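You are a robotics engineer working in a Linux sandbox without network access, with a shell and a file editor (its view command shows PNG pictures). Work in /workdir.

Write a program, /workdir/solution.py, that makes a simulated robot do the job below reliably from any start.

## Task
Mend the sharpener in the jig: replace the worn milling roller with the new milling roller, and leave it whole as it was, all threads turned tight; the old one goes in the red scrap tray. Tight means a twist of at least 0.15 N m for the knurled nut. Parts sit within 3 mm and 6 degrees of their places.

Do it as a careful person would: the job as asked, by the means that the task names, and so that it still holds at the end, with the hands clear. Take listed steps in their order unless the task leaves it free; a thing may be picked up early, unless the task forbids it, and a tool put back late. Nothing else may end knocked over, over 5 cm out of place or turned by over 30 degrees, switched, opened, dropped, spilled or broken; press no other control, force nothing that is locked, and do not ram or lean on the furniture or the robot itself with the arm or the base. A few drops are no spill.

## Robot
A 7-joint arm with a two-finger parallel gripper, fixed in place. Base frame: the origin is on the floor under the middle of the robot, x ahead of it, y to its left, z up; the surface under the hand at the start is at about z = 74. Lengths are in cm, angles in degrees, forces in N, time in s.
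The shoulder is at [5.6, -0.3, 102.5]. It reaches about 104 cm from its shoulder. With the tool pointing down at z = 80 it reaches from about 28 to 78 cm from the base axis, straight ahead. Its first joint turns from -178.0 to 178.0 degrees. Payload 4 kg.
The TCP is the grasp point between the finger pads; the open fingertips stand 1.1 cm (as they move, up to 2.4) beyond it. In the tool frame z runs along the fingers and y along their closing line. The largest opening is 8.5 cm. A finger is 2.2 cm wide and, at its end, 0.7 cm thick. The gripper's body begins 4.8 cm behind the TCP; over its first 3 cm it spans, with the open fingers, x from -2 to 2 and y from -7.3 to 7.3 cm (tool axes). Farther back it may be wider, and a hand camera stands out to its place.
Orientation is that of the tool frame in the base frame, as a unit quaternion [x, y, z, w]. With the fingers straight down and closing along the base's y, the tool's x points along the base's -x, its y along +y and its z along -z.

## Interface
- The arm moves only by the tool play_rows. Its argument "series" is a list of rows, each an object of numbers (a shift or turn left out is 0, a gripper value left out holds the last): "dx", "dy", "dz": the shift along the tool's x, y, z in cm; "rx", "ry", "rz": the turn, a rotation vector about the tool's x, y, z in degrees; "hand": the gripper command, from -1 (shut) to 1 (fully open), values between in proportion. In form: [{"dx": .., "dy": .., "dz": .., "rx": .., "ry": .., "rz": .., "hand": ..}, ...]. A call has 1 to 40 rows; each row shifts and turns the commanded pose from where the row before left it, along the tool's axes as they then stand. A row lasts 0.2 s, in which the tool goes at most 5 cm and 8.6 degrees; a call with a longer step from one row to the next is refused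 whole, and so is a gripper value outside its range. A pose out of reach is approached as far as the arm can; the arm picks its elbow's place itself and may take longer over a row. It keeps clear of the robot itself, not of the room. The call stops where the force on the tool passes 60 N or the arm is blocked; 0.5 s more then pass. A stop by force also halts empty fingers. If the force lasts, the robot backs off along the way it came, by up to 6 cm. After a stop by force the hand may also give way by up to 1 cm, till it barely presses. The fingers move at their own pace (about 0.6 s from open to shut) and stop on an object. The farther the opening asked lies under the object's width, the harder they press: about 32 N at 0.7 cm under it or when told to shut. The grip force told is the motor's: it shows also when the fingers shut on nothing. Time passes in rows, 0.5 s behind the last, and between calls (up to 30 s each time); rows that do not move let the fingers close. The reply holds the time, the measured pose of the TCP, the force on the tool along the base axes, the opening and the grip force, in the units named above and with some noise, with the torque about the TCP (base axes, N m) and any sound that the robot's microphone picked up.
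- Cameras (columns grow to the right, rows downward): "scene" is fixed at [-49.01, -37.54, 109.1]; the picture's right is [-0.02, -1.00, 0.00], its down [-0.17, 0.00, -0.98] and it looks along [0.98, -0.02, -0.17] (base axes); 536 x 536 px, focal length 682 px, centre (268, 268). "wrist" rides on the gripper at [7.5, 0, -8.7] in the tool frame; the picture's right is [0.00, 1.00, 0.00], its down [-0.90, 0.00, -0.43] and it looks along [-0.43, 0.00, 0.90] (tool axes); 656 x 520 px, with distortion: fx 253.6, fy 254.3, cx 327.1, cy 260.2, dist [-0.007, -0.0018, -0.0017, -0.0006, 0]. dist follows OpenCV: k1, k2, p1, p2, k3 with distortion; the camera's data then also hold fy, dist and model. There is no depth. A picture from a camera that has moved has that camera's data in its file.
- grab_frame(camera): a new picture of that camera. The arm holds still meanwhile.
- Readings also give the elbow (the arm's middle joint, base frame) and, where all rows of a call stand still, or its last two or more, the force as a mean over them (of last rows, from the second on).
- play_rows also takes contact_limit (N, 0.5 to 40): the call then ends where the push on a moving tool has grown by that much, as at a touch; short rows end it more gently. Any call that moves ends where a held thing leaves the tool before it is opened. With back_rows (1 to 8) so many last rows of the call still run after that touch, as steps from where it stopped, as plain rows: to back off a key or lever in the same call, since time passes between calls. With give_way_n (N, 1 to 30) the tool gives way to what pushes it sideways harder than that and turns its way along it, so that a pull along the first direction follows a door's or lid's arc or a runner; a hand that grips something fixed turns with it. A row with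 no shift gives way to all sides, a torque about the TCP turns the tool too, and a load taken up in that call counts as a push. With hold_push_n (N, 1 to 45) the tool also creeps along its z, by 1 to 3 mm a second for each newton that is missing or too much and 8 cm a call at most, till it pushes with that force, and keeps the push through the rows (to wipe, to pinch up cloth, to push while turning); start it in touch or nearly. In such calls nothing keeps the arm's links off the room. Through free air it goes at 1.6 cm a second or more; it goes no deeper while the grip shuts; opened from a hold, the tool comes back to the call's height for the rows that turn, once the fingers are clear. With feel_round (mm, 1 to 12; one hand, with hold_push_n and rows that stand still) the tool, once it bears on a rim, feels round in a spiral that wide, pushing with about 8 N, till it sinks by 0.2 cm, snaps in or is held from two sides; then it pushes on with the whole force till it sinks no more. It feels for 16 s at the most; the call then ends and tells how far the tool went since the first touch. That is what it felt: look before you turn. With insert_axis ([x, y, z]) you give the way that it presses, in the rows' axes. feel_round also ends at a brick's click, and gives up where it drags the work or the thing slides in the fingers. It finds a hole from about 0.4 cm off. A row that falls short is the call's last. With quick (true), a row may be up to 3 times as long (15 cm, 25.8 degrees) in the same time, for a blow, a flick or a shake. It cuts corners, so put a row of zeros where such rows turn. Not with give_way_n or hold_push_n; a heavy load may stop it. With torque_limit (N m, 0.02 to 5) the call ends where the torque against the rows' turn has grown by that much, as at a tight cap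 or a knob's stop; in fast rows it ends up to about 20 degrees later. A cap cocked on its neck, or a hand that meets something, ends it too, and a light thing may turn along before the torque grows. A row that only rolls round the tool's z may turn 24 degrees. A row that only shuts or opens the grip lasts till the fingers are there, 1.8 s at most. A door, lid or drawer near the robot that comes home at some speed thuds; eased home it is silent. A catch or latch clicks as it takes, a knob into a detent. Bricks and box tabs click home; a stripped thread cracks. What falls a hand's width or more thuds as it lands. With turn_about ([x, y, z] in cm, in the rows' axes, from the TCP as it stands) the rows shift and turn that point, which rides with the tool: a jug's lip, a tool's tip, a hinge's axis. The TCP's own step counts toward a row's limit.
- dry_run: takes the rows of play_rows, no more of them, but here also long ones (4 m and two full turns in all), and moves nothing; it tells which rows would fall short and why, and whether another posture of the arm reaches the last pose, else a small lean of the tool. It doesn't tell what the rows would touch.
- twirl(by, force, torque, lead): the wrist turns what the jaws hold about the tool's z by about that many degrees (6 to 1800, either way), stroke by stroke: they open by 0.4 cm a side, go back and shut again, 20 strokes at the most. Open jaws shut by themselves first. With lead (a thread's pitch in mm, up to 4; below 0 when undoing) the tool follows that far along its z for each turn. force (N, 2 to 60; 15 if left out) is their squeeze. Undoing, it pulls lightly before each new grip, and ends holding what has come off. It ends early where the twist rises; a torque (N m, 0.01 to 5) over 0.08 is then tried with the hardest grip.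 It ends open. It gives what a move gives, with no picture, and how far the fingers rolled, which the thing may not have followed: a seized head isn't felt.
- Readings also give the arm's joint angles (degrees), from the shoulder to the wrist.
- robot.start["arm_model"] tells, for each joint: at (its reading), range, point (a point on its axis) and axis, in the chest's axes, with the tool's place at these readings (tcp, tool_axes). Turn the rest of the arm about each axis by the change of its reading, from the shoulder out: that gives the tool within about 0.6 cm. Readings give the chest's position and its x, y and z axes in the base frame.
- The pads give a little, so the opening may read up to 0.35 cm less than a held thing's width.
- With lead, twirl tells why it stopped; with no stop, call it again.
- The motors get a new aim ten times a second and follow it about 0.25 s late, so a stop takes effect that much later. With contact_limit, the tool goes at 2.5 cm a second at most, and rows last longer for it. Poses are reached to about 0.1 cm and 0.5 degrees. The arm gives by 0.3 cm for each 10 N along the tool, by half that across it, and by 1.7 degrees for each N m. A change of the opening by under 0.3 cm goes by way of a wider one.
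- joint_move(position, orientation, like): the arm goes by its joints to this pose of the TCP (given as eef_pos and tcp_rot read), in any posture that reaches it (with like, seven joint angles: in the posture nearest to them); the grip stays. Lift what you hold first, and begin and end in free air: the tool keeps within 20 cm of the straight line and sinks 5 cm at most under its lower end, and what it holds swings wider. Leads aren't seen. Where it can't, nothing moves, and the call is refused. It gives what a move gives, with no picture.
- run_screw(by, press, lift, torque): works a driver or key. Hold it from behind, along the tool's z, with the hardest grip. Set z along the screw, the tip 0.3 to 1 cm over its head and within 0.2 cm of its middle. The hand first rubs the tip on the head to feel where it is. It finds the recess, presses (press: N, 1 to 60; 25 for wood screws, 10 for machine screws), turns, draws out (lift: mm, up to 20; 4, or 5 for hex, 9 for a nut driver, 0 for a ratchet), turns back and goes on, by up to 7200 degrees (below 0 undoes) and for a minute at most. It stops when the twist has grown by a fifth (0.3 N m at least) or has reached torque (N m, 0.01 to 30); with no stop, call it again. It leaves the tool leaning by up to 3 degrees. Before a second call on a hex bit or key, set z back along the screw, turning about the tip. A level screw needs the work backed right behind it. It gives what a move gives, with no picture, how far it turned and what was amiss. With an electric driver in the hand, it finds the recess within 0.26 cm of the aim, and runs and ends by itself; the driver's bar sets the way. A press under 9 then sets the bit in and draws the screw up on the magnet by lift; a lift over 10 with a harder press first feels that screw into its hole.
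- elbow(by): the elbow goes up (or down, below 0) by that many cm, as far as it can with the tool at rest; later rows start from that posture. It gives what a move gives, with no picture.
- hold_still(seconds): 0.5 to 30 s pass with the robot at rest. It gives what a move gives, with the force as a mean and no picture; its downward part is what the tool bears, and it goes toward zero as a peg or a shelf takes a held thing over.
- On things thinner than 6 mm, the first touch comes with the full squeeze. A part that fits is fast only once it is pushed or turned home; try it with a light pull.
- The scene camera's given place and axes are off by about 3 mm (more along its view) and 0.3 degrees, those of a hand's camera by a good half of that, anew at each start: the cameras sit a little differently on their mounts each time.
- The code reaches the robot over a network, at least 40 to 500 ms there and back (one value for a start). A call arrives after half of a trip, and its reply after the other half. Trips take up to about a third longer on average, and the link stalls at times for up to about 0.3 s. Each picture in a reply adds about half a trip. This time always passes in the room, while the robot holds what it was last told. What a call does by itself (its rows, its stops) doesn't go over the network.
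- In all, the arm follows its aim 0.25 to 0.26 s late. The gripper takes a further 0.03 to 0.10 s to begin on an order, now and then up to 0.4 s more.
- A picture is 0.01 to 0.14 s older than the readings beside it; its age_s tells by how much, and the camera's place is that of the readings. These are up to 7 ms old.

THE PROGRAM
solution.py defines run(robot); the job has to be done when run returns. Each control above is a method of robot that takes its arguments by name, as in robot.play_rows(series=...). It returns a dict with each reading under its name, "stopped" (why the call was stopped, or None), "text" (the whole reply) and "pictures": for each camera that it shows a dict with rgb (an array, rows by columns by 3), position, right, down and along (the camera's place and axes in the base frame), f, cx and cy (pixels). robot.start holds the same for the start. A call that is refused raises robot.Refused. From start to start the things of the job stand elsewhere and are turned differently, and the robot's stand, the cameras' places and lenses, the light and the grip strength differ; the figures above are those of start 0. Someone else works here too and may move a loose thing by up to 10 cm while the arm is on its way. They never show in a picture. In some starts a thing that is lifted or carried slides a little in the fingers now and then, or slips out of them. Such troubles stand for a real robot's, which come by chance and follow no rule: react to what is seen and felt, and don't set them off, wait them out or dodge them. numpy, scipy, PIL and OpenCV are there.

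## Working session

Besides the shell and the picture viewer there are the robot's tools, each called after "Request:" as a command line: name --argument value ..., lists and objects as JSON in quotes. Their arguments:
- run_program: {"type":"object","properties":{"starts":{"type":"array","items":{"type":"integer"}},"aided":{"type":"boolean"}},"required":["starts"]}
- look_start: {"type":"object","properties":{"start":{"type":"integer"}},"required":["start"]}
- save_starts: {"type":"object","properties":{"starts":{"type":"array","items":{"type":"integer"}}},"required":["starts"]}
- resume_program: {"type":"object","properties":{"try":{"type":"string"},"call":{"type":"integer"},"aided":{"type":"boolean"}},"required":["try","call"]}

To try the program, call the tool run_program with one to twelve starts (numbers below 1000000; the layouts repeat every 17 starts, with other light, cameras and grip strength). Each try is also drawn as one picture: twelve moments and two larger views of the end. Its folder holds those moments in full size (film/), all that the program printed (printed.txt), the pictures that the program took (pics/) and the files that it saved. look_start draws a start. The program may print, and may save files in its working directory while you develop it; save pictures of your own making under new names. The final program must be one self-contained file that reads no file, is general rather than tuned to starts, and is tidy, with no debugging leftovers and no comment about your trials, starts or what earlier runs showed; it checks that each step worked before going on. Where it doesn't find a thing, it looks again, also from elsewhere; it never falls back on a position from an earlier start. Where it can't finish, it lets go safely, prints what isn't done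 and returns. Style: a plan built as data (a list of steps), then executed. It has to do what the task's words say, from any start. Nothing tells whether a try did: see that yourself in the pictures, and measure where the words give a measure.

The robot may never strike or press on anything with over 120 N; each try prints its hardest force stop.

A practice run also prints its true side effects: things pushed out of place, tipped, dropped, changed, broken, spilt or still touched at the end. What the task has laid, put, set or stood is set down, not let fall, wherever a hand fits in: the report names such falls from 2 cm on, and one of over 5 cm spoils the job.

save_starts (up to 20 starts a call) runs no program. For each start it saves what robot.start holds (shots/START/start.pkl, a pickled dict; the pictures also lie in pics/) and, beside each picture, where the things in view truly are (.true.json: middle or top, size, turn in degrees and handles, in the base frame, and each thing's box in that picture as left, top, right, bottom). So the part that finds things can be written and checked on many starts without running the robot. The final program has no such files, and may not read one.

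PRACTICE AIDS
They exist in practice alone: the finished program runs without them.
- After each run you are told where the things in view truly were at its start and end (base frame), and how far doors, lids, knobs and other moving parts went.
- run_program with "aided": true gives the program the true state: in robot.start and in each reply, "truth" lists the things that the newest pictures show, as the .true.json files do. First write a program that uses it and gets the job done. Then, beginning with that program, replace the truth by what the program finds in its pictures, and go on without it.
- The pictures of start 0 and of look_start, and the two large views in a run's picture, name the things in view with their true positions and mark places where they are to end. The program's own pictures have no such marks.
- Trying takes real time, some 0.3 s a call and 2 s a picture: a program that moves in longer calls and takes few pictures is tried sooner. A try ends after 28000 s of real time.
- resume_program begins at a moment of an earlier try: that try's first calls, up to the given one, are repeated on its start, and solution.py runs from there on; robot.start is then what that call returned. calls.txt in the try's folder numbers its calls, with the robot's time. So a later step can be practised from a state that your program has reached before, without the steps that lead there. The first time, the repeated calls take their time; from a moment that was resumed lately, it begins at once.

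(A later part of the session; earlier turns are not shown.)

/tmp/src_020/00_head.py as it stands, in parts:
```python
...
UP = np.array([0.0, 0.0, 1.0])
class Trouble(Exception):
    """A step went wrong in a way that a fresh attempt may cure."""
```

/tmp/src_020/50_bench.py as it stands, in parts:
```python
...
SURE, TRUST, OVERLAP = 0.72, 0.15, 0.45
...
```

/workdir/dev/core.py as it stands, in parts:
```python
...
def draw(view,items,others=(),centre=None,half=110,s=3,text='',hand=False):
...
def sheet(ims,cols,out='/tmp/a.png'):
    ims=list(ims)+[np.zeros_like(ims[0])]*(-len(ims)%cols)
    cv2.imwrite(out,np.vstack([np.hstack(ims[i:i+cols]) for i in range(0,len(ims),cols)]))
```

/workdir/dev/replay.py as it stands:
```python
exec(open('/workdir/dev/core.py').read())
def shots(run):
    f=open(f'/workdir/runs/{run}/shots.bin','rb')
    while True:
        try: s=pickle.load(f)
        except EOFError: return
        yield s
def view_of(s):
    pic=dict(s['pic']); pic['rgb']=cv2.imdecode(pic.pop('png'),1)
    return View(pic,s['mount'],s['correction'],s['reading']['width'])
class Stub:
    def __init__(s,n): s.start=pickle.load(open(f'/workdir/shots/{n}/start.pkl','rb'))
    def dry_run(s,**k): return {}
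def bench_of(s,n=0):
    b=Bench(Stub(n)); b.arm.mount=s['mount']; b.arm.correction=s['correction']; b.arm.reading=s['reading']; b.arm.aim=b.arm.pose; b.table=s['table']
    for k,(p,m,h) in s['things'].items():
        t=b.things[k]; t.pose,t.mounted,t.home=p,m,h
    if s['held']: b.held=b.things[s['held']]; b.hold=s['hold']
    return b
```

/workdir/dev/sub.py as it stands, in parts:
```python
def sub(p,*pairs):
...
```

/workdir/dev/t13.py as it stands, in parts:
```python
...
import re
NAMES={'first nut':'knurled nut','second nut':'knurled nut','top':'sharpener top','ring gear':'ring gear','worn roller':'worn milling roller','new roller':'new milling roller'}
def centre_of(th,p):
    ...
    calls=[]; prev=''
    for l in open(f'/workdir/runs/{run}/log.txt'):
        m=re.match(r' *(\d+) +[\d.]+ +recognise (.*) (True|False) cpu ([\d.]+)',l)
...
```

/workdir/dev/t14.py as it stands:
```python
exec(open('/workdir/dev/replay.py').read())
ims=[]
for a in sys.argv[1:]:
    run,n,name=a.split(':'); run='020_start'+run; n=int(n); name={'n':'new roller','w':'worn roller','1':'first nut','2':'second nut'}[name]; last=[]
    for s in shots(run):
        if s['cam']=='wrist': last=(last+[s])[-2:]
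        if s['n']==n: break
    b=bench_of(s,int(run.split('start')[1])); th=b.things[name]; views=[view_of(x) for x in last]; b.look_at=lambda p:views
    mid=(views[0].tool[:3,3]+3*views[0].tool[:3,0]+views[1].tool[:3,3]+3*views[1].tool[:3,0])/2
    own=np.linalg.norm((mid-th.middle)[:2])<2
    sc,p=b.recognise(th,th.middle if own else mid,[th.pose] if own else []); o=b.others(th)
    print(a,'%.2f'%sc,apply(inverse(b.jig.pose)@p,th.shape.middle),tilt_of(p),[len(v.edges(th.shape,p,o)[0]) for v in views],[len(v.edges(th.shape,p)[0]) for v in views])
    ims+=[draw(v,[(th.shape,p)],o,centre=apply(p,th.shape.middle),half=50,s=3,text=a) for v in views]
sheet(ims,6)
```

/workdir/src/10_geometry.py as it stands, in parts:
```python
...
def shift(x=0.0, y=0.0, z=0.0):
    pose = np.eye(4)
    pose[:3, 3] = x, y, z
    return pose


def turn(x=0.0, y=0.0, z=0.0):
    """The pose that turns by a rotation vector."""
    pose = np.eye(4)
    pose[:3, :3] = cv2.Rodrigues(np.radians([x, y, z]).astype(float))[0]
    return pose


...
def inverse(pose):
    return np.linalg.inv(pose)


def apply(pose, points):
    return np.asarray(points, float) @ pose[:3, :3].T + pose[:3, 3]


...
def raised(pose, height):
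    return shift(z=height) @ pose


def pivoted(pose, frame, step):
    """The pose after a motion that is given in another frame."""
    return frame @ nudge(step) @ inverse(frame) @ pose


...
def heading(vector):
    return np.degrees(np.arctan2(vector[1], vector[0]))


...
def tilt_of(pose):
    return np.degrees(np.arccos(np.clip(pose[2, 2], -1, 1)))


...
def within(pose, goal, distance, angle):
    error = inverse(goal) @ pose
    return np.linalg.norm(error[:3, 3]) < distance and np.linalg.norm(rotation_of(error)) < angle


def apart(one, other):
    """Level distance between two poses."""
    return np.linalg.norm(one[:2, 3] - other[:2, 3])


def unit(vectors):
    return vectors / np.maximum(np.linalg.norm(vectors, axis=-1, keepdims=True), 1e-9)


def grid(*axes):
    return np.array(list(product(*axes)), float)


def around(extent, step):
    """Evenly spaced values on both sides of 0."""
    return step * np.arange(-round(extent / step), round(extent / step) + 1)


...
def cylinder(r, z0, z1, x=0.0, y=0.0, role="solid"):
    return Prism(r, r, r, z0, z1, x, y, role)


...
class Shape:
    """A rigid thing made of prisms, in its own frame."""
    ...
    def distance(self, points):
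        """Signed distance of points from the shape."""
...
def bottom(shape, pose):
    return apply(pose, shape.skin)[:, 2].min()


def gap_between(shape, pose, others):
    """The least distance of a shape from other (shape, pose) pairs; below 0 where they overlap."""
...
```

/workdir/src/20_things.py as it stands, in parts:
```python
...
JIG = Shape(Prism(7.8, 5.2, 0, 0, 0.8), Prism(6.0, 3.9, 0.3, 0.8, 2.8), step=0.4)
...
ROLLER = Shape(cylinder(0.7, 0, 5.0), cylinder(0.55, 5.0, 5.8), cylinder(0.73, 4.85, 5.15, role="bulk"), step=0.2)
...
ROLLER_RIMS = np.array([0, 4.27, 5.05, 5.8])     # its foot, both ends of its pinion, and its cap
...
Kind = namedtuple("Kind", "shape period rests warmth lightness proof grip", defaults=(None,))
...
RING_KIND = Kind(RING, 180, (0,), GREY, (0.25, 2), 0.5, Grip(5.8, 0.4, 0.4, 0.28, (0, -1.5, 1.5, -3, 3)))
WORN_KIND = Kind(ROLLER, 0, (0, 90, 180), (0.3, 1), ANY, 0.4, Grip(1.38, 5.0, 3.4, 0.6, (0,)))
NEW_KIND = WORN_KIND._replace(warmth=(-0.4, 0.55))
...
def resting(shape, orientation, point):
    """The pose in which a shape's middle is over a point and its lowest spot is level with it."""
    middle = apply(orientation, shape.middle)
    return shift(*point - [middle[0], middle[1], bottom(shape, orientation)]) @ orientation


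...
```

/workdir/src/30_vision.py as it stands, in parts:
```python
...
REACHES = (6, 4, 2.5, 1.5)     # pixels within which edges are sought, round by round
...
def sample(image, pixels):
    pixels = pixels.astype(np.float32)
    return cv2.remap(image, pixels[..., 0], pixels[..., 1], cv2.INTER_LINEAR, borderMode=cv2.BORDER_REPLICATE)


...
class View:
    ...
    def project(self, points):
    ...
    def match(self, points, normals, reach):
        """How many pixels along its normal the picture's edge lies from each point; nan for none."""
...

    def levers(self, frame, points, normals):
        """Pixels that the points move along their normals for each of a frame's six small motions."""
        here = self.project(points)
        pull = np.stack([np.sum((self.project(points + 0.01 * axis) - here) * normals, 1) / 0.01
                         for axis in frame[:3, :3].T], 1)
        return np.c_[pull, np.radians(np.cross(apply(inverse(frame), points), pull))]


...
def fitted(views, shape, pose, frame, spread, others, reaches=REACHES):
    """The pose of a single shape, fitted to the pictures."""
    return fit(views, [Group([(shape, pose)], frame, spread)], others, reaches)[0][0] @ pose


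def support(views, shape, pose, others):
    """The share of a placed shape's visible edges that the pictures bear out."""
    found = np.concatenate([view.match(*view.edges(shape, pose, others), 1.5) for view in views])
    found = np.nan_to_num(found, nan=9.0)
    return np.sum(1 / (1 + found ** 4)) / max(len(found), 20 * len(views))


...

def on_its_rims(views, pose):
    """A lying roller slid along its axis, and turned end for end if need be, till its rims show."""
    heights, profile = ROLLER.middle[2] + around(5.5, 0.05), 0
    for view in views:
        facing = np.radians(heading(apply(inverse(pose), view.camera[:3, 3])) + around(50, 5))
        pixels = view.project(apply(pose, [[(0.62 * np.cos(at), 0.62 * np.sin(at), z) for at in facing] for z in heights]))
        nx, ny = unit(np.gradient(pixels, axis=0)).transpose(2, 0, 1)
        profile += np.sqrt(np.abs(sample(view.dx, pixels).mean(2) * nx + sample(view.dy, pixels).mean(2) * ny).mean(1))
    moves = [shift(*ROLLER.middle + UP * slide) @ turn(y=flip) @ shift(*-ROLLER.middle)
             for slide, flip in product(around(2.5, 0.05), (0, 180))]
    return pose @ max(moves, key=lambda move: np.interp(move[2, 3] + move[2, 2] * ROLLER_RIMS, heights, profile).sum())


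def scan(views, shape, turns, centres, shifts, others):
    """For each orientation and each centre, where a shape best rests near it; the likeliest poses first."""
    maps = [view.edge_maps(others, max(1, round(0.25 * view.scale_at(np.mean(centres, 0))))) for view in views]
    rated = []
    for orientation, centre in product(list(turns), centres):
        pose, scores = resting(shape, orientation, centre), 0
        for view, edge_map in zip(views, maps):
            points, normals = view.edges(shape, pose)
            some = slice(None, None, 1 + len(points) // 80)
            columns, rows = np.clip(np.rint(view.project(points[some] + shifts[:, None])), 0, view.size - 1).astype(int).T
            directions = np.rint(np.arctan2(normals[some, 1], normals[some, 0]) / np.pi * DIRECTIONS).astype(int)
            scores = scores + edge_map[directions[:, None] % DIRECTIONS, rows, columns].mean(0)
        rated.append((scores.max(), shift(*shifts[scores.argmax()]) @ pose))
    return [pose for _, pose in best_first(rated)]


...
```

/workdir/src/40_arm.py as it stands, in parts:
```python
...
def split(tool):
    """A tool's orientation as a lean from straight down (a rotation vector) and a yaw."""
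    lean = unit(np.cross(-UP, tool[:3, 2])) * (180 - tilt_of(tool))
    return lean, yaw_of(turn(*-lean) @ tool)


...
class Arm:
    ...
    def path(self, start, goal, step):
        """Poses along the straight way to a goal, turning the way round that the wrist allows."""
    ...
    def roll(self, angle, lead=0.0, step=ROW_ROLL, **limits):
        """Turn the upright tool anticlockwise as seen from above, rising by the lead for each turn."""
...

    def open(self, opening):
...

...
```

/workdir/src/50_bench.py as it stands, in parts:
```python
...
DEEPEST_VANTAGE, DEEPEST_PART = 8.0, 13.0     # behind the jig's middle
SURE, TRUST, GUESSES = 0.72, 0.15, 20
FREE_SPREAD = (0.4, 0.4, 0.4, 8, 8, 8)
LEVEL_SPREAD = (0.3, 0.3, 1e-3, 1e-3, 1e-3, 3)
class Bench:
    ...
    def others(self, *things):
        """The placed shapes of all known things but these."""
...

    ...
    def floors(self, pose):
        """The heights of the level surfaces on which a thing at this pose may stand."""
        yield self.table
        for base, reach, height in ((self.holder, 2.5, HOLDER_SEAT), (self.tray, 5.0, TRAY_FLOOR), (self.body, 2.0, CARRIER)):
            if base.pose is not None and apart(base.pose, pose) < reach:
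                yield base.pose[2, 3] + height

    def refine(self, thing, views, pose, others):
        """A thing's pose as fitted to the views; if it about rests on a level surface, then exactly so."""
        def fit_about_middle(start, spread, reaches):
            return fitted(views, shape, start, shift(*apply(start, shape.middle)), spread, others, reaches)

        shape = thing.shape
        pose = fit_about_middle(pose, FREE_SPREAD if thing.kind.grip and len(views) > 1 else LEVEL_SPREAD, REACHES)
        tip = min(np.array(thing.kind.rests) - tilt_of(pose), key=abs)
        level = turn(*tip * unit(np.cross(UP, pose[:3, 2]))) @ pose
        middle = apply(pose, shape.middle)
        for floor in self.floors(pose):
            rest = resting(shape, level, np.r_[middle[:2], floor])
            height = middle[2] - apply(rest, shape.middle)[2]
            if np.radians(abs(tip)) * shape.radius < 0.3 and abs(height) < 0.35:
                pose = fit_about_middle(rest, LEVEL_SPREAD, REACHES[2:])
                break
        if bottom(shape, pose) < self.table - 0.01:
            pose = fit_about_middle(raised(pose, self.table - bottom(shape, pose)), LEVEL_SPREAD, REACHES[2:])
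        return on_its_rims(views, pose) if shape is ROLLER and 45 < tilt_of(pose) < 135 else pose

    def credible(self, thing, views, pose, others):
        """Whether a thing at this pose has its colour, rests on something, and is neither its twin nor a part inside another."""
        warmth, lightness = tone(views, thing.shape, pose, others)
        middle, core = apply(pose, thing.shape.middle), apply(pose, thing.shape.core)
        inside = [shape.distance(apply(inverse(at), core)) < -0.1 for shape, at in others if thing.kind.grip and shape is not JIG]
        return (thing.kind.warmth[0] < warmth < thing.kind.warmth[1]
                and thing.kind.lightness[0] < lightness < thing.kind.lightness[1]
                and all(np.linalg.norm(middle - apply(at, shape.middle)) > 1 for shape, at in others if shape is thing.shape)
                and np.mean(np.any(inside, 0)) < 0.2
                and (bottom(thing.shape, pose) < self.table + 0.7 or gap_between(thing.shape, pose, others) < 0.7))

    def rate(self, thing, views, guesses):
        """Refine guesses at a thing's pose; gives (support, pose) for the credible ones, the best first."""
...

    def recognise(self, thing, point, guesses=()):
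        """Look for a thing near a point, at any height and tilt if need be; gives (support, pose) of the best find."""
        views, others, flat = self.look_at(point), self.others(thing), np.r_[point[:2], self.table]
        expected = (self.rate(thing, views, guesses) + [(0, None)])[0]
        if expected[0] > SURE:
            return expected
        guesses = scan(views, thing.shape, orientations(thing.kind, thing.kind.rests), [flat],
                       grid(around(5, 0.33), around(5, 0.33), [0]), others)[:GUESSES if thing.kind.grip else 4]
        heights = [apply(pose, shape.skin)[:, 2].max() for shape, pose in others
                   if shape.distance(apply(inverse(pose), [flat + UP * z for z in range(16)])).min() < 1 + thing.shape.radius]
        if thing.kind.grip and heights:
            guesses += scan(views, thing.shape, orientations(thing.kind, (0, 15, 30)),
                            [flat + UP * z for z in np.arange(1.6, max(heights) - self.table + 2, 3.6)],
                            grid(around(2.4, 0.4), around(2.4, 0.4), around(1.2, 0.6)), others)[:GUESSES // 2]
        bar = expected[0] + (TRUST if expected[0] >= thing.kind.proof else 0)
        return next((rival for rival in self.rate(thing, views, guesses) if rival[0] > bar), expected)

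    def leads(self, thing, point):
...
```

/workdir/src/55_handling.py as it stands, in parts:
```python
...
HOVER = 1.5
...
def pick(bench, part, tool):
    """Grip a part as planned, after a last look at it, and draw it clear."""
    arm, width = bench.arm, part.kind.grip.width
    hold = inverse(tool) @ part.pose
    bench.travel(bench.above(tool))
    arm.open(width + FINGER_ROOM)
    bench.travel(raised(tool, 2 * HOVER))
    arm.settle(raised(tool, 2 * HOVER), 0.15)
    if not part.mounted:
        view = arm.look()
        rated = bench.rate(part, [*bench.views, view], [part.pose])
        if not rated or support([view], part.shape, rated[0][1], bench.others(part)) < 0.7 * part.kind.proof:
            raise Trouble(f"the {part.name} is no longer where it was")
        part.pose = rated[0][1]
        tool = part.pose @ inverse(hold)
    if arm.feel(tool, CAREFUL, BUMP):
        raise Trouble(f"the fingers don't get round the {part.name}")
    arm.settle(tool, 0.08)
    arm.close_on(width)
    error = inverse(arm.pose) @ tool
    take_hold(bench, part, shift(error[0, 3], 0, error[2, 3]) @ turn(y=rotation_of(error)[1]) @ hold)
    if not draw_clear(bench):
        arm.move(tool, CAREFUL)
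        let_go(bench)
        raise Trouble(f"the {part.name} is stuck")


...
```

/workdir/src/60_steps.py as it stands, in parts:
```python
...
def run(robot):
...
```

View /tmp/a.png

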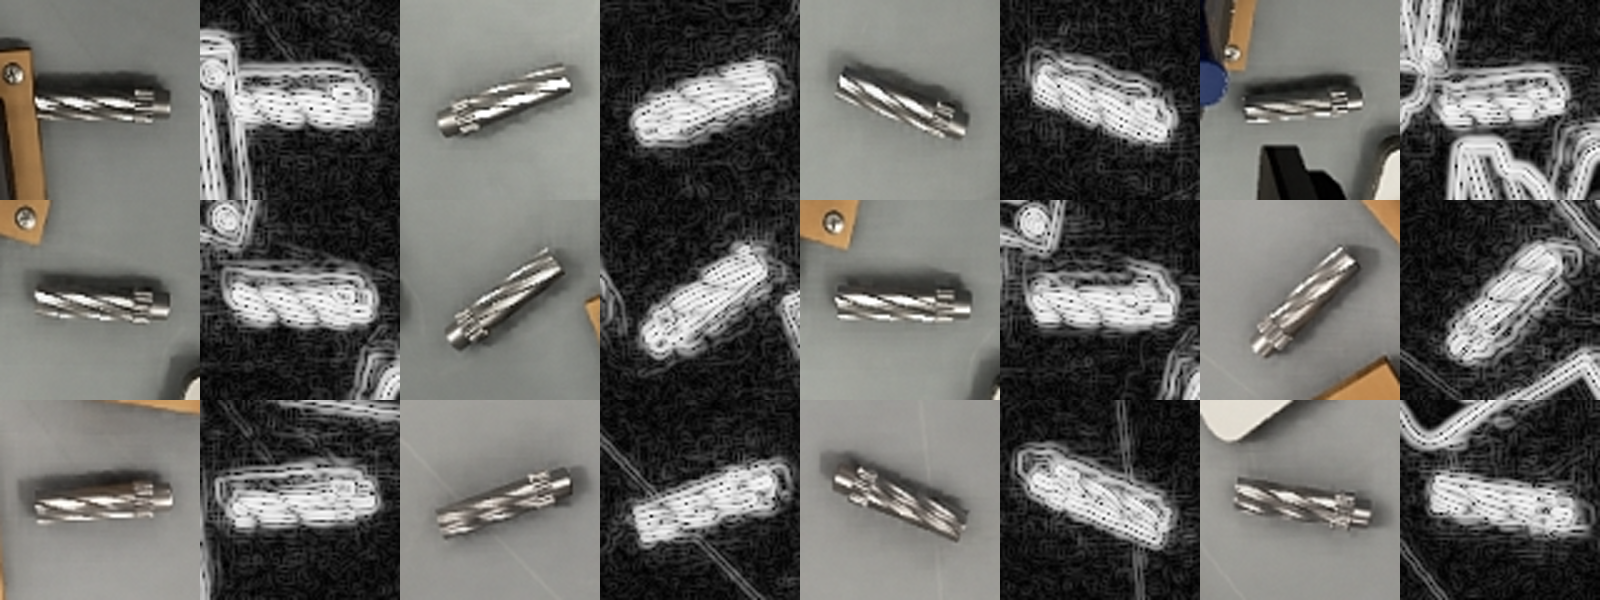

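```bash
cd /workdir; cat > /tmp/ed.py <<'E'
exec(open('/workdir/dev/sub.py').read())
sub('30_vision.py',
(("def on_its_rims(", "def scan("), '''def lying_roller(views, pose):
    """A lying roller's pose put right: its flutes tell it from its shadow, and its rims tell its ends apart."""
    def shown(points):
        return sum(sample(view.grain(), view.project(points)).mean(1) for view in views)

    def rims(at):
        total = 0
        for view in views:
            arc = np.radians(heading(apply(inverse(at), view.camera[:3, 3])) + around(50, 5))
            points = apply(at, [np.c_[0.62 * np.cos(arc), 0.62 * np.sin(arc), np.full(len(arc), z)] for z in ROLLER_RIMS])
            pixels = view.project(points)
            nx, ny = unit(view.project(points + 0.05 * at[:3, 2]) - pixels).transpose(2, 0, 1)
            total += np.sqrt(np.abs(sample(view.dx, pixels).mean(2) * nx + sample(view.dy, pixels).mean(2) * ny).mean(1)).sum()
        return total

    for extent in (1.2, 0.3):
        frame = shift(*apply(pose, ROLLER.middle)) @ turn(z=heading(pose[:3, 2]))
        poses = [pivoted(pose, frame, (x, y, 0, 0, 0, 8 * yaw)) for x, y, yaw in grid(*[around(extent, extent / 3)] * 3)]
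        pose = poses[shown(np.array([apply(at, ROLLER.core) for at in poses])).argmax()]
    middle = shift(*ROLLER.middle)
    return max((pose @ middle @ shift(z=slide) @ turn(y=flip) @ inverse(middle)
                for slide, flip in product(around(0.5, 0.05), (0, 180))), key=rims)


'''),
("""    def levers(self, frame""", '''    def grain(self):
        """How much fine detail there is at each pixel."""
        return np.sqrt(np.hypot(*[slope - cv2.GaussianBlur(slope, (0, 0), 1.5) for slope in (self.dx.mean(2), self.dy.mean(2))]))

    def levers(self, frame'''))
sub('50_bench.py', ("on_its_rims(views", "lying_roller(views"),
("        inside = [shape.distance(apply(inverse(at), core)) < -0.1 for shape, at in others if thing.kind.grip and shape is not JIG]\n",
 "        depth = -np.min([shape.distance(apply(inverse(at), core)) for shape, at in others if thing.kind.grip], 0, initial=0)\n"),
("np.mean(np.any(inside, 0)) < 0.2", "np.mean(depth > 0.1) < 0.2 and np.max(depth) < OVERLAP"),
("SURE, TRUST, GUESSES = 0.72, 0.15, 20", "SURE, TRUST, OVERLAP, GUESSES = 0.72, 0.15, 0.45, 20"))
E
python /tmp/ed.py; cat > dev/t16.py <<'E'
exec(open('/workdir/dev/replay.py').read())
data={s['n']*100+int(run.split('start')[1]):(s,t) for run,s,t in pickle.load(open('/tmp/roll.pkl','rb'))}
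rng=np.random.default_rng(0); ims=[]
for st,ns in [(3,(381,383)),(3,(435,437)),(3,(478,480)),(3,(510,512)),(3,(514,516)),(3,(518,520)),(3,(557,559)),(3,(561,563)),(15,(445,447)),(15,(496,498)),(15,(541,543)),(3,(508,)),(3,(555,)),(3,(435,437,461)),(15,(445,447,475))]:
    views=[view_of(data[n*100+st][0]) for n in ns]; s,t=data[ns[0]*100+st]; b=bench_of(s,st); th=b.things['new roller']; o=b.others(th); out=[]
    t0=time.time()
    for k in range(5):
        g=shift(*t['centre'])@shift(*rng.normal(size=2)*0.5)@turn(z=t['yaw']-90+rng.normal()*5+180*(k%2))@turn(y=90)@shift(z=-2.9)
        p=b.refine(th,views,g,o); out.append('%.2f h%.0f s%.2f'%(np.linalg.norm(apply(p,ROLLER.middle)-t['centre']),heading(p[:3,2]),support(views,ROLLER,p,o)))
    print(st,ns,' | '.join(out),'%.1f'%(time.time()-t0)); ims.append(draw(views[-1],[(ROLLER,p)],o,centre=np.array(t['centre']),half=50,s=3,text=str(ns)))
sheet(ims,5)
E
python dev/t16.py
```

```text
3 (381, 383) 0.16 h133 s0.44 | 0.14 h133 s0.45 | 0.80 h134 s0.41 | 0.26 h131 s0.42 | 0.12 h132 s0.50 1.2
3 (435, 437) 0.14 h142 s0.54 | 0.25 h141 s0.42 | 0.13 h139 s0.65 | 0.36 h143 s0.43 | 0.13 h142 s0.49 1.1
3 (478, 480) 0.28 h141 s0.38 | 0.16 h141 s0.46 | 0.45 h138 s0.60 | 0.28 h138 s0.36 | 0.07 h142 s0.53 1.1
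3 (510, 512) 0.47 h145 s0.44 | 0.41 h145 s0.40 | 0.25 h151 s0.38 | 0.24 h147 s0.45 | 0.28 h151 s0.38 1.2
3 (514, 516) 0.30 h146 s0.41 | 0.19 h149 s0.42 | 0.09 h148 s0.48 | 0.33 h148 s0.36 | 0.32 h145 s0.34 1.0
3 (518, 520) 0.20 h147 s0.36 | 0.17 h151 s0.41 | 0.25 h149 s0.47 | 0.64 h149 s0.45 | 0.21 h147 s0.37 1.1
3 (557, 559) 0.18 h150 s0.48 | 0.16 h152 s0.44 | 0.20 h149 s0.45 | 0.61 h146 s0.44 | 0.35 h154 s0.48 1.2
3 (561, 563) 0.12 h151 s0.38 | 0.21 h149 s0.38 | 0.20 h151 s0.37 | 0.22 h149 s0.37 | 0.18 h149 s0.39 1.1
15 (445, 447) 0.42 h137 s0.37 | 0.76 h-45 s0.35 | 0.15 h136 s0.40 | 0.76 h-45 s0.34 | 0.36 h137 s0.35 1.1
15 (496, 498) 0.16 h-64 s0.53 | 0.06 h-69 s0.51 | 0.10 h-70 s0.50 | 0.56 h-65 s0.48 | 0.05 h-69 s0.50 1.1
15 (541, 543) 0.06 h-89 s0.52 | 0.25 h-88 s0.50 | 0.07 h-88 s0.50 | 0.45 h-88 s0.44 | 0.50 h-87 s0.51 1.1
3 (508,) 0.14 h147 s0.53 | 0.14 h146 s0.56 | 0.16 h147 s0.54 | 0.13 h148 s0.48 | 0.10 h147 s0.56 0.6
3 (555,) 0.17 h148 s0.57 | 0.15 h148 s0.58 | 0.20 h147 s0.57 | 0.19 h147 s0.55 | 0.19 h148 s0.57 0.7
3 (435, 437, 461) 0.11 h141 s0.53 | 0.20 h142 s0.37 | 0.52 h142 s0.50 | 0.11 h144 s0.47 | 0.24 h143 s0.46 1.6
15 (445, 447, 475) 0.35 h136 s0.38 | 0.48 h139 s0.42 | 0.08 h137 s0.46 | 0.44 h138 s0.46 | 0.09 h136 s0.46 1.6
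```

View /tmp/a.png

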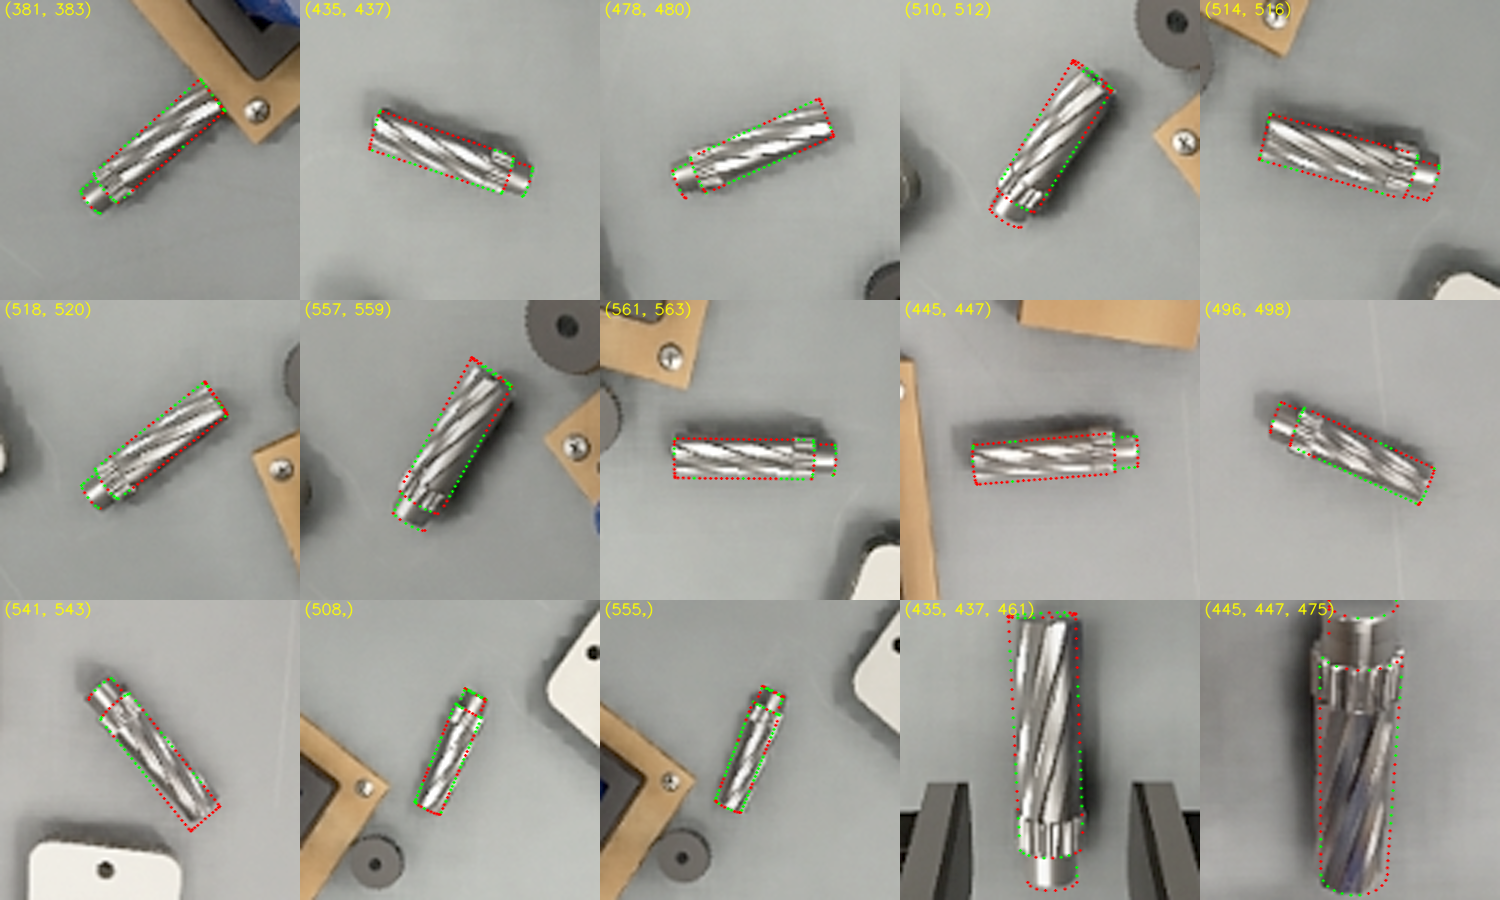

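```bash
cd /workdir; cat > dev/t17.py <<'E'
exec(open('/workdir/dev/replay.py').read())
import re,os
if not os.path.exists('/tmp/up.pkl'):
    up=[]
    for run in ['020_start%d'%k for k in (1,4,5,6,7,13,14,16)]+['019_start%d'%k for k in (0,2,8,9,12)]:
        calls={}
        for l in open(f'/workdir/runs/{run}/log.txt'):
            m=re.match(r' *(\d+) +[\d.]+ +rate (.* roller) 2 views [12] guesses \[0.*ERR \[(.*)\] true tilt 0',l)
            if m and np.abs(np.array(m[3].split(),float)).max()<0.3: calls[int(m[1])]=m[2]
        last=[]
        for s in shots(run):
            if s['cam']!='wrist': continue
            last=(last+[s])[-2:]
            if s['n'] in calls: up.append((run,last,calls[s['n']]))
    pickle.dump(up,open('/tmp/up.pkl','wb'))
up=pickle.load(open('/tmp/up.pkl','rb'))
data={s['n']*100+int(run.split('start')[1]):(s,t) for run,s,t in pickle.load(open('/tmp/roll.pkl','rb'))}
shapes={'old':ROLLER}
for r,g in ((0.68,0.71),(0.65,0.71),(0.62,0.71),(0.65,0.68)):
    shapes['%.2f/%.2f'%(r,g)]=Shape(cylinder(r,0,4.27),cylinder(g,4.27,5.05),cylinder(0.55,5.05,5.8),step=0.2)
res={k:{} for k in shapes}; rng=np.random.default_rng(0)
for run,last,name in up:
    s=last[-1]; views=[view_of(x) for x in last]; b=bench_of(s,int(run.split('start')[1])); th=b.things[name]
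    t=[t for t in s['truth'] if t['name']==name.replace('roller','milling roller')][0]; c=np.array(t['centre'])
    where=name[:3]+('@body' if c[2]>81 else '@low'); d=rng.normal(size=2)*0.1
    for k,sh in shapes.items():
        th.shape=sh; o=b.others(th); p=b.refine(th,views,shift(*c-[0,0,2.9])@shift(*d),o)
        res[k].setdefault(where,[]).append((support(views,sh,p,o),np.linalg.norm((apply(p,sh.middle)-c)[:2]),tilt_of(p)))
for st,ns in [(3,(381,383)),(3,(435,437)),(3,(478,480)),(3,(510,512)),(3,(514,516)),(3,(518,520)),(3,(557,559)),(3,(561,563)),(15,(445,447)),(15,(496,498)),(15,(541,543))]:
    views=[view_of(data[n*100+st][0]) for n in ns]; s,t=data[ns[0]*100+st]; b=bench_of(s,st); o=b.others(b.things['new roller'])
    p=lying_roller(views,shift(*t['centre'])@turn(z=t['yaw']-90)@turn(y=90)@shift(z=-2.9))
    for k,sh in shapes.items():
        q=fitted(views,sh,p,shift(*apply(p,sh.middle)),LEVEL_SPREAD,o,(1.5,1.5))
        res[k].setdefault('lying',[]).append((support(views,sh,p,o),np.linalg.norm((apply(p,sh.middle)-t['centre'])[:2]),0))
        res[k].setdefault('lying+fit',[]).append((support(views,sh,q,o),np.linalg.norm((apply(q,sh.middle)-t['centre'])[:2]),0))
for w in res['old']:
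    for k in shapes:
        a=np.array(res[k][w]); print(w,len(a),k,'support min %.2f mean %.2f  err mean %.2f max %.2f tilt max %.1f'%(a[:,0].min(),a[:,0].mean(),a[:,1].mean(),a[:,1].max(),a[:,2].max()))
E
python dev/t17.py
```

```text
wor@body 11 old support min 0.69 mean 0.78  err mean 0.05 max 0.09 tilt max 0.0
wor@body 11 0.68/0.71 support min 0.66 mean 0.71  err mean 0.05 max 0.10 tilt max 0.0
wor@body 11 0.65/0.71 support min 0.71 mean 0.74  err mean 0.05 max 0.09 tilt max 0.0
wor@body 11 0.62/0.71 support min 0.67 mean 0.73  err mean 0.06 max 0.09 tilt max 0.0
wor@body 11 0.65/0.68 support min 0.67 mean 0.70  err mean 0.06 max 0.10 tilt max 0.0
new@low 9 old support min 0.61 mean 0.71  err mean 0.09 max 0.17 tilt max 0.0
new@low 9 0.68/0.71 support min 0.59 mean 0.66  err mean 0.08 max 0.18 tilt max 0.0
new@low 9 0.65/0.71 support min 0.58 mean 0.64  err mean 0.10 max 0.20 tilt max 0.0
new@low 9 0.62/0.71 support min 0.57 mean 0.62  err mean 0.11 max 0.25 tilt max 0.0
new@low 9 0.65/0.68 support min 0.57 mean 0.63  err mean 0.11 max 0.24 tilt max 0.0
new@body 11 old support min 0.53 mean 0.64  err mean 0.07 max 0.18 tilt max 0.9
new@body 11 0.68/0.71 support min 0.48 mean 0.64  err mean 0.05 max 0.11 tilt max 0.4
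new@body 11 0.65/0.71 support min 0.49 mean 0.62  err mean 0.05 max 0.09 tilt max 0.6
new@body 11 0.62/0.71 support min 0.49 mean 0.61  err mean 0.06 max 0.11 tilt max 1.6
new@body 11 0.65/0.68 support min 0.51 mean 0.62  err mean 0.06 max 0.11 tilt max 0.0
wor@low 19 old support min 0.65 mean 0.80  err mean 0.07 max 0.10 tilt max 0.0
wor@low 19 0.68/0.71 support min 0.63 mean 0.70  err mean 0.07 max 0.11 tilt max 0.0
wor@low 19 0.65/0.71 support min 0.63 mean 0.71  err mean 0.07 max 0.13 tilt max 0.0
wor@low 19 0.62/0.71 support min 0.62 mean 0.67  err mean 0.07 max 0.14 tilt max 0.0
wor@low 19 0.65/0.68 support min 0.60 mean 0.65  err mean 0.08 max 0.15 tilt max 0.0
lying 11 old support min 0.38 mean 0.47  err mean 0.13 max 0.20 tilt max 0.0
lying 11 0.68/0.71 support min 0.40 mean 0.46  err mean 0.13 max 0.20 tilt max 0.0
lying 11 0.65/0.71 support min 0.40 mean 0.47  err mean 0.13 max 0.20 tilt max 0.0
lying 11 0.62/0.71 support min 0.44 mean 0.48  err mean 0.13 max 0.20 tilt max 0.0
lying 11 0.65/0.68 support min 0.41 mean 0.48  err mean 0.13 max 0.20 tilt max 0.0
lying+fit 11 old support min 0.47 mean 0.60  err mean 0.10 max 0.25 tilt max 0.0
lying+fit 11 0.68/0.71 support min 0.49 mean 0.56  err mean 0.07 max 0.14 tilt max 0.0
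lying+fit 11 0.65/0.71 support min 0.47 mean 0.54  err mean 0.09 max 0.17 tilt max 0.0
lying+fit 11 0.62/0.71 support min 0.45 mean 0.54  err mean 0.12 max 0.22 tilt max 0.0
lying+fit 11 0.65/0.68 support min 0.46 mean 0.55  err mean 0.09 max 0.17 tilt max 0.0
```

```bash
cd /workdir; cat > /tmp/ed.py <<'E'
exec(open('/workdir/dev/sub.py').read())
sub('50_bench.py',
(("        shape = thing.shape\n", "    def credible("), '''        shape, reaches = thing.shape, REACHES
        if shape is ROLLER and tilt_of(pose) > 45:
            pose, reaches = lying_roller(views, pose), REACHES[-1:] * 2
        pose = fit_about_middle(pose, FREE_SPREAD if thing.kind.grip and len(views) > 1 else LEVEL_SPREAD, reaches)
        tip, middle = min(np.array(thing.kind.rests) - tilt_of(pose), key=abs), apply(pose, shape.middle)
        for floor in self.floors(pose):
            rest = resting(shape, turn(*tip * unit(np.cross(UP, pose[:3, 2]))) @ pose, np.r_[middle[:2], floor])
            if np.radians(abs(tip)) * shape.radius < 0.3 and np.linalg.norm(apply(rest, shape.middle) - middle) < 0.35:
                return fit_about_middle(rest, LEVEL_SPREAD, reaches[-2:])
        sunk = self.table - bottom(shape, pose)
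        return fit_about_middle(raised(pose, sunk), LEVEL_SPREAD, reaches[-2:]) if sunk > 0 else pose

'''),
("""        bar = expected[0] + (TRUST if expected[0] >= thing.kind.proof else 0)
        return next((rival for rival in self.rate(thing, views, guesses) if rival[0] > bar), expected)
""", """        for score, pose in self.rate(thing, views, guesses):
            margin = 0 if expected[0] < thing.kind.proof else TRUST / 3 if apart(pose, expected[1]) < 2.5 else TRUST
            if score > expected[0] + margin:
                return score, pose
        return expected
"""))
sub('20_things.py', ("WORN_KIND = Kind(ROLLER, 0, (0, 90, 180)", "WORN_KIND = Kind(ROLLER, 0, (0, 90)"))
sub('30_vision.py', ("""    def shown(points):
        return sum(sample(view.grain(), view.project(points)).mean(1) for view in views)

""", ""),
("""    for extent in (1.2, 0.3):""", """    grains = [view.grain() for view in views]
    for extent in (1.2, 0.3):"""),
("""        pose = poses[shown(np.array([apply(at, ROLLER.core) for at in poses])).argmax()]
""", """        points = np.array([apply(at, ROLLER.core[::3]) for at in poses])
        pose = poses[sum(sample(grain, view.project(points)).mean(1) for view, grain in zip(views, grains)).argmax()]
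"""))
sub('55_handling.py', ("""        part.pose = rated[0][1]
        tool = part.pose @ inverse(hold)
""", """        part.pose, planned = rated[0][1], tool
        tool = part.pose @ inverse(hold)
        if not within(tool, planned, HOVER, 30):
            raise Trouble(f"the {part.name} lies otherwise than it seemed")
"""))
E
python /tmp/ed.py; python dev/t16.py | cut -c1-140; (OMP_NUM_THREADS=1 python dev/t13.py 020_start{1,3,4,5,6,7} > /tmp/o1 2>&1 &  OMP_NUM_THREADS=1 python dev/t13.py 020_start{10,11,13,14,15,16} > /tmp/o2 2>&1; wait); cat /tmp/o1 /tmp/o2 | grep -c ^ok;  cat /tmp/o1 /tmp/o2 | grep -v ^ok
```

```text
3 (381, 383) 0.03 h130 s0.62 | 0.03 h130 s0.62 | 0.07 h127 s0.57 | 0.22 h138 s0.48 | 0.03 h130 s0.62 0.6
3 (435, 437) 0.03 h141 s0.68 | 0.03 h141 s0.68 | 0.03 h140 s0.70 | 0.03 h141 s0.68 | 0.03 h140 s0.69 0.5
3 (478, 480) 0.06 h133 s0.60 | 0.09 h138 s0.65 | 0.08 h139 s0.64 | 0.09 h138 s0.65 | 0.09 h138 s0.65 0.6
3 (510, 512) 0.13 h146 s0.63 | 0.14 h146 s0.63 | 0.14 h146 s0.64 | 0.13 h146 s0.64 | 0.14 h146 s0.64 0.5
3 (514, 516) 0.19 h146 s0.61 | 0.04 h146 s0.64 | 0.19 h145 s0.62 | 0.04 h146 s0.64 | 0.22 h147 s0.58 0.6
3 (518, 520) 0.04 h146 s0.59 | 0.05 h149 s0.61 | 0.06 h149 s0.61 | 0.05 h149 s0.60 | 0.22 h151 s0.45 0.6
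3 (557, 559) 0.10 h148 s0.63 | 0.09 h147 s0.61 | 0.10 h148 s0.63 | 0.10 h148 s0.62 | 0.10 h148 s0.64 0.6
3 (561, 563) 0.04 h148 s0.59 | 0.08 h151 s0.59 | 0.04 h149 s0.59 | 0.26 h152 s0.46 | 0.04 h148 s0.60 0.6
15 (445, 447) 0.42 h140 s0.44 | 0.78 h-46 s0.54 | 0.41 h140 s0.41 | 0.78 h-46 s0.55 | 0.31 h139 s0.46 0.6
15 (496, 498) 0.07 h-66 s0.66 | 0.07 h-66 s0.67 | 0.07 h-66 s0.67 | 0.76 h-67 s0.52 | 0.07 h-66 s0.65 0.6
15 (541, 543) 0.14 h-86 s0.66 | 0.06 h-85 s0.70 | 0.06 h-86 s0.69 | 0.06 h-85 s0.70 | 0.06 h-85 s0.70 0.7
3 (508,) 0.12 h146 s0.59 | 0.16 h151 s0.56 | 0.11 h146 s0.53 | 0.10 h146 s0.56 | 0.13 h146 s0.55 0.5
3 (555,) 0.11 h146 s0.64 | 0.11 h146 s0.64 | 0.15 h147 s0.59 | 0.11 h147 s0.62 | 0.11 h146 s0.64 0.5
3 (435, 437, 461) 0.04 h141 s0.69 | 0.04 h141 s0.69 | 0.04 h141 s0.69 | 0.04 h141 s0.69 | 0.05 h142 s0.61 0.8
15 (445, 447, 475) 0.04 h136 s0.62 | 0.04 h135 s0.61 | 0.04 h136 s0.64 | 0.04 h136 s0.62 | 0.04 h136 s0.63 0.8
84
BAD 020_start4 264 worn roller there  0.37 e1.19 t8/0 h-138 [ 30.86 -66.6   77.25] 6s
BAD 020_start5 326 new roller there own 0.67 e0.67 t3/0 h160 [ 27.7  -49.09  77.64] 5s
BAD 020_start5 350 new roller there own 0.57 e1.18 t28/0 h26 [ 41.18 -41.25  83.7 ] 5s
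BAD 020_start6 358 new roller there own 0.73 e0.38 t1/0 h157 [ 39.59 -52.98  77.28] 4s
BAD 020_start11 335 new roller there own 0.35 e2.63 t6/33 h-152 [ 39.83 -46.02  84.31] 6s
BAD 020_start11 341 new roller absent  0.53 e7.29 t40/33 h31 [ 40.14 -51.89  77.73] 6s
BAD 020_start11 374 new roller absent  0.57 e6.96 t13/33 h-40 [ 41.73 -50.39  77.89] 6s
BAD 020_start11 378 new roller there own 0.45 e3.92 t10/33 h4 [ 41.34 -48.76  81.62] 5s
BAD 020_start11 602 new roller there own 0.50 e4.92 t6/33 h-7 [ 39.79 -49.55  86.51] 5s
BAD 020_start15 233 second nut absent own 0.58 e0.58 t12/66 h-32 [ 39.5  -32.07  75.33] 3s
BAD 020_start15 498 new roller there own 0.63 e0.42 t82/90 h-65 [ 26.97 -44.91  75.11] 4s
```

```bash
cd /workdir; cat > /tmp/ed.py <<'E'
exec(open('/workdir/dev/sub.py').read())
sub('30_vision.py',
(("    def grain(self):", "    def levers("), '''    def grain(self):
        """The picture's slopes with all but the fine detail taken out."""
        slopes = np.dstack([self.dx.mean(2), self.dy.mean(2)])
        return slopes - cv2.GaussianBlur(slopes, (0, 0), 1.5)

'''),
(("def lying_roller(", "def scan("), '''def lying_roller(views, pose):
    """A lying roller's pose put right: its flutes tell it from its shadow, and its rims tell its ends apart."""
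    def flutes(at):
        points = apply(at, ROLLER.core[::3])
        return sum(np.sqrt(np.linalg.norm(sample(grain, view.project(points)[None]), axis=2)).mean() for view, grain in grains)

    def rims(at):
        total = 0
        for view, grain in grains:
            arc = np.radians(heading(apply(inverse(at), view.camera[:3, 3])) + around(50, 5))
            points = apply(at, [np.c_[0.62 * np.cos(arc), 0.62 * np.sin(arc), np.full(len(arc), z)] for z in ROLLER_RIMS])
            pixels = view.project(points)
            along = unit(view.project(points + 0.05 * at[:3, 2]) - pixels)
            total += np.sqrt(np.abs(np.sum(sample(grain, pixels) * along, 2)).mean(1)).sum()
        return total

    grains, middle = [(view, view.grain()) for view in views], shift(*ROLLER.middle)
    for step in (0.6, 0.25, 0.1):
        frame = shift(*apply(pose, ROLLER.middle))
        pose = max((pivoted(pose, frame, (x, y, 0, 0, 0, 10 * yaw)) for x, y, yaw in grid(*[around(2 * step, step)] * 3)), key=flutes)
    return max((pose @ middle @ shift(z=slide) @ turn(y=flip) @ inverse(middle)
                for slide, flip in product(around(0.5, 0.05), (0, 180))), key=rims)


'''))
sub('50_bench.py', ("apply(rest, shape.middle) - middle) < 0.35:", "apply(rest, shape.middle) - middle) < leeway:"),
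("for floor in self.floors(pose):", "for floor, leeway in self.floors(pose):"),
("on which a thing at this pose may stand.\"\"\"\n        yield self.table\n", "on which a thing at this pose may stand, and how far off it may seem.\"\"\"\n        yield self.table, RESTING\n"),
("yield base.pose[2, 3] + height", "yield base.pose[2, 3] + height, RESTING / 2"),
("self.table + 0.7 or gap_between(thing.shape, pose, others) < 0.7", "self.table + RESTING or gap_between(thing.shape, pose, others) < RESTING"),
("SURE, TRUST, OVERLAP, GUESSES = 0.72, 0.15, 0.45, 20", "SURE, TRUST, GUESSES = 0.72, 0.15, 20\nRESTING, OVERLAP = 0.7, 0.45"))
E
python /tmp/ed.py; python dev/t16.py | cut -c1-140; cat > /tmp/x.py <<'E'
s=open('/workdir/dev/t14.py').read()
s=s.replace("    sc,p=b.recognise","    old=b.rate\n    def rate(*a):\n        r=old(*a); print('   ',[('%.2f'%x,'t%.0f'%tilt_of(q),apply(q,th.shape.middle).round(1).tolist()) for x,q in r[:4]]); return r\n    b.rate=rate; print(th.middle,tilt_of(th.pose))\n    sc,p=b.recognise")
open('/workdir/dev/t14.py','w').write(s)
E
python /tmp/x.py; python dev/t14.py 5:350:n 15:233:2 4:264:w 11:335:n 11:341:n 11:374:n
```

```text
3 (381, 383) 0.03 h130 s0.62 | 0.03 h130 s0.62 | 0.04 h132 s0.58 | 0.03 h130 s0.62 | 0.03 h130 s0.63 1.0
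3 (435, 437) 0.03 h140 s0.68 | 0.03 h140 s0.68 | 0.03 h140 s0.67 | 0.03 h141 s0.66 | 0.03 h141 s0.66 0.9
3 (478, 480) 0.09 h138 s0.62 | 0.09 h138 s0.62 | 0.09 h138 s0.63 | 0.09 h138 s0.63 | 0.09 h138 s0.63 0.8
3 (510, 512) 0.14 h146 s0.63 | 0.14 h146 s0.63 | 0.13 h146 s0.63 | 0.14 h146 s0.65 | 0.14 h146 s0.64 0.7
3 (514, 516) 0.04 h146 s0.63 | 0.04 h146 s0.63 | 0.04 h145 s0.62 | 0.04 h146 s0.64 | 0.03 h146 s0.65 0.7
3 (518, 520) 0.04 h146 s0.60 | 0.27 h139 s0.42 | 0.04 h146 s0.60 | 0.05 h149 s0.61 | 0.04 h146 s0.60 0.7
3 (557, 559) 0.10 h148 s0.64 | 0.10 h149 s0.64 | 0.10 h148 s0.64 | 0.10 h148 s0.63 | 0.10 h148 s0.63 0.7
3 (561, 563) 0.04 h148 s0.59 | 0.23 h152 s0.46 | 0.04 h148 s0.59 | 0.09 h151 s0.60 | 0.03 h147 s0.58 0.7
15 (445, 447) 0.36 h135 s0.48 | 0.05 h134 s0.59 | 0.40 h140 s0.44 | 0.05 h134 s0.58 | 0.36 h139 s0.45 0.7
15 (496, 498) 0.07 h-66 s0.66 | 0.07 h-66 s0.68 | 0.07 h-66 s0.67 | 0.07 h-66 s0.66 | 0.07 h-66 s0.67 0.7
15 (541, 543) 0.06 h-86 s0.69 | 0.06 h-85 s0.70 | 0.06 h-85 s0.71 | 0.06 h-85 s0.71 | 0.05 h-86 s0.71 0.7
3 (508,) 0.13 h146 s0.55 | 0.08 h146 s0.55 | 0.24 h148 s0.57 | 0.16 h152 s0.54 | 0.24 h148 s0.56 0.4
3 (555,) 0.28 h150 s0.62 | 0.11 h146 s0.65 | 0.28 h150 s0.61 | 0.11 h146 s0.64 | 0.28 h150 s0.61 0.4
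3 (435, 437, 461) 0.04 h141 s0.69 | 0.04 h141 s0.68 | 0.04 h141 s0.68 | 0.04 h141 s0.69 | 0.04 h141 s0.68 0.9
15 (445, 447, 475) 0.14 h140 s0.47 | 0.04 h135 s0.62 | 0.04 h135 s0.62 | 0.04 h136 s0.61 | 0.05 h136 s0.60 1.0
[ 42.42 -40.86  83.58] 0.06735862014720503
    [('0.48', 't0', [42.1, -40.9, 83.6])]
    [('0.57', 't23', [43.9, -42.6, 82.5]), ('0.57', 't28', [41.2, -41.2, 83.7]), ('0.37', 't15', [41.6, -40.8, 85.1]), ('0.36', 't2', [44.0, -42.3, 86.7])]
5:350:n 0.57 [ 1.08 -1.7   9.7 ] 27.73391131523703 [88, 76] [88, 76]
[ 44.51 -35.99  77.69] 90.15566621593429
    []
    [('0.58', 't12', [39.5, -32.1, 75.3]), ('0.48', 't51', [39.5, -31.7, 75.3]), ('0.45', 't100', [39.5, -32.1, 75.5]), ('0.44', 't155', [39.5, -32.2, 75.6])]
15:233:2 0.58 [-19.32 -14.31   1.32] 12.32392107321664 [84, 85] [84, 85]
[ 31.47 -67.65  80.8 ] 0.24712260486009652
    []
    [('0.37', 't8', [30.9, -66.6, 77.3]), ('0.35', 't0', [30.5, -66.6, 76.9]), ('0.35', 't90', [35.6, -67.6, 74.7]), ('0.35', 't90', [35.6, -67.7, 74.7])]
4:264:w 0.37 [16.29  3.91  3.25] 7.651411513723082 [32, 84] [34, 84]
[ 37.35 -44.61  88.98] 0.06884503898788481
    []
    [('0.35', 't6', [39.8, -46.0, 84.3]), ('0.35', 't25', [38.7, -43.1, 82.6]), ('0.33', 't5', [38.0, -42.7, 79.7]), ('0.26', 't0', [40.1, -45.9, 83.6])]
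11:335:n 0.35 [ 0.33  0.66 10.32] 6.140503034763831 [64, 76] [64, 76]
[ 37.35 -44.61  88.98] 0.06884503898788481
    []
    [('0.53', 't40', [40.1, -51.9, 77.7]), ('0.52', 't13', [39.8, -52.4, 78.4]), ('0.51', 't11', [40.7, -51.5, 78.4]), ('0.43', 't20', [40.2, -51.9, 78.0])]
11:341:n 0.53 [4.29 5.01 3.74] 40.374746128087914 [86, 94] [86, 94]
[ 45.51 -54.68  74.86] 86.6019746446109
    []
    [('0.57', 't13', [41.7, -50.4, 77.9]), ('0.56', 't24', [41.5, -51.1, 79.9]), ('0.53', 't20', [40.7, -51.5, 78.7]), ('0.51', 't29', [41.7, -50.0, 76.9])]
11:374:n 0.57 [2.1  5.08 3.9 ] 12.841702509353892 [64, 67] [67, 72]
```

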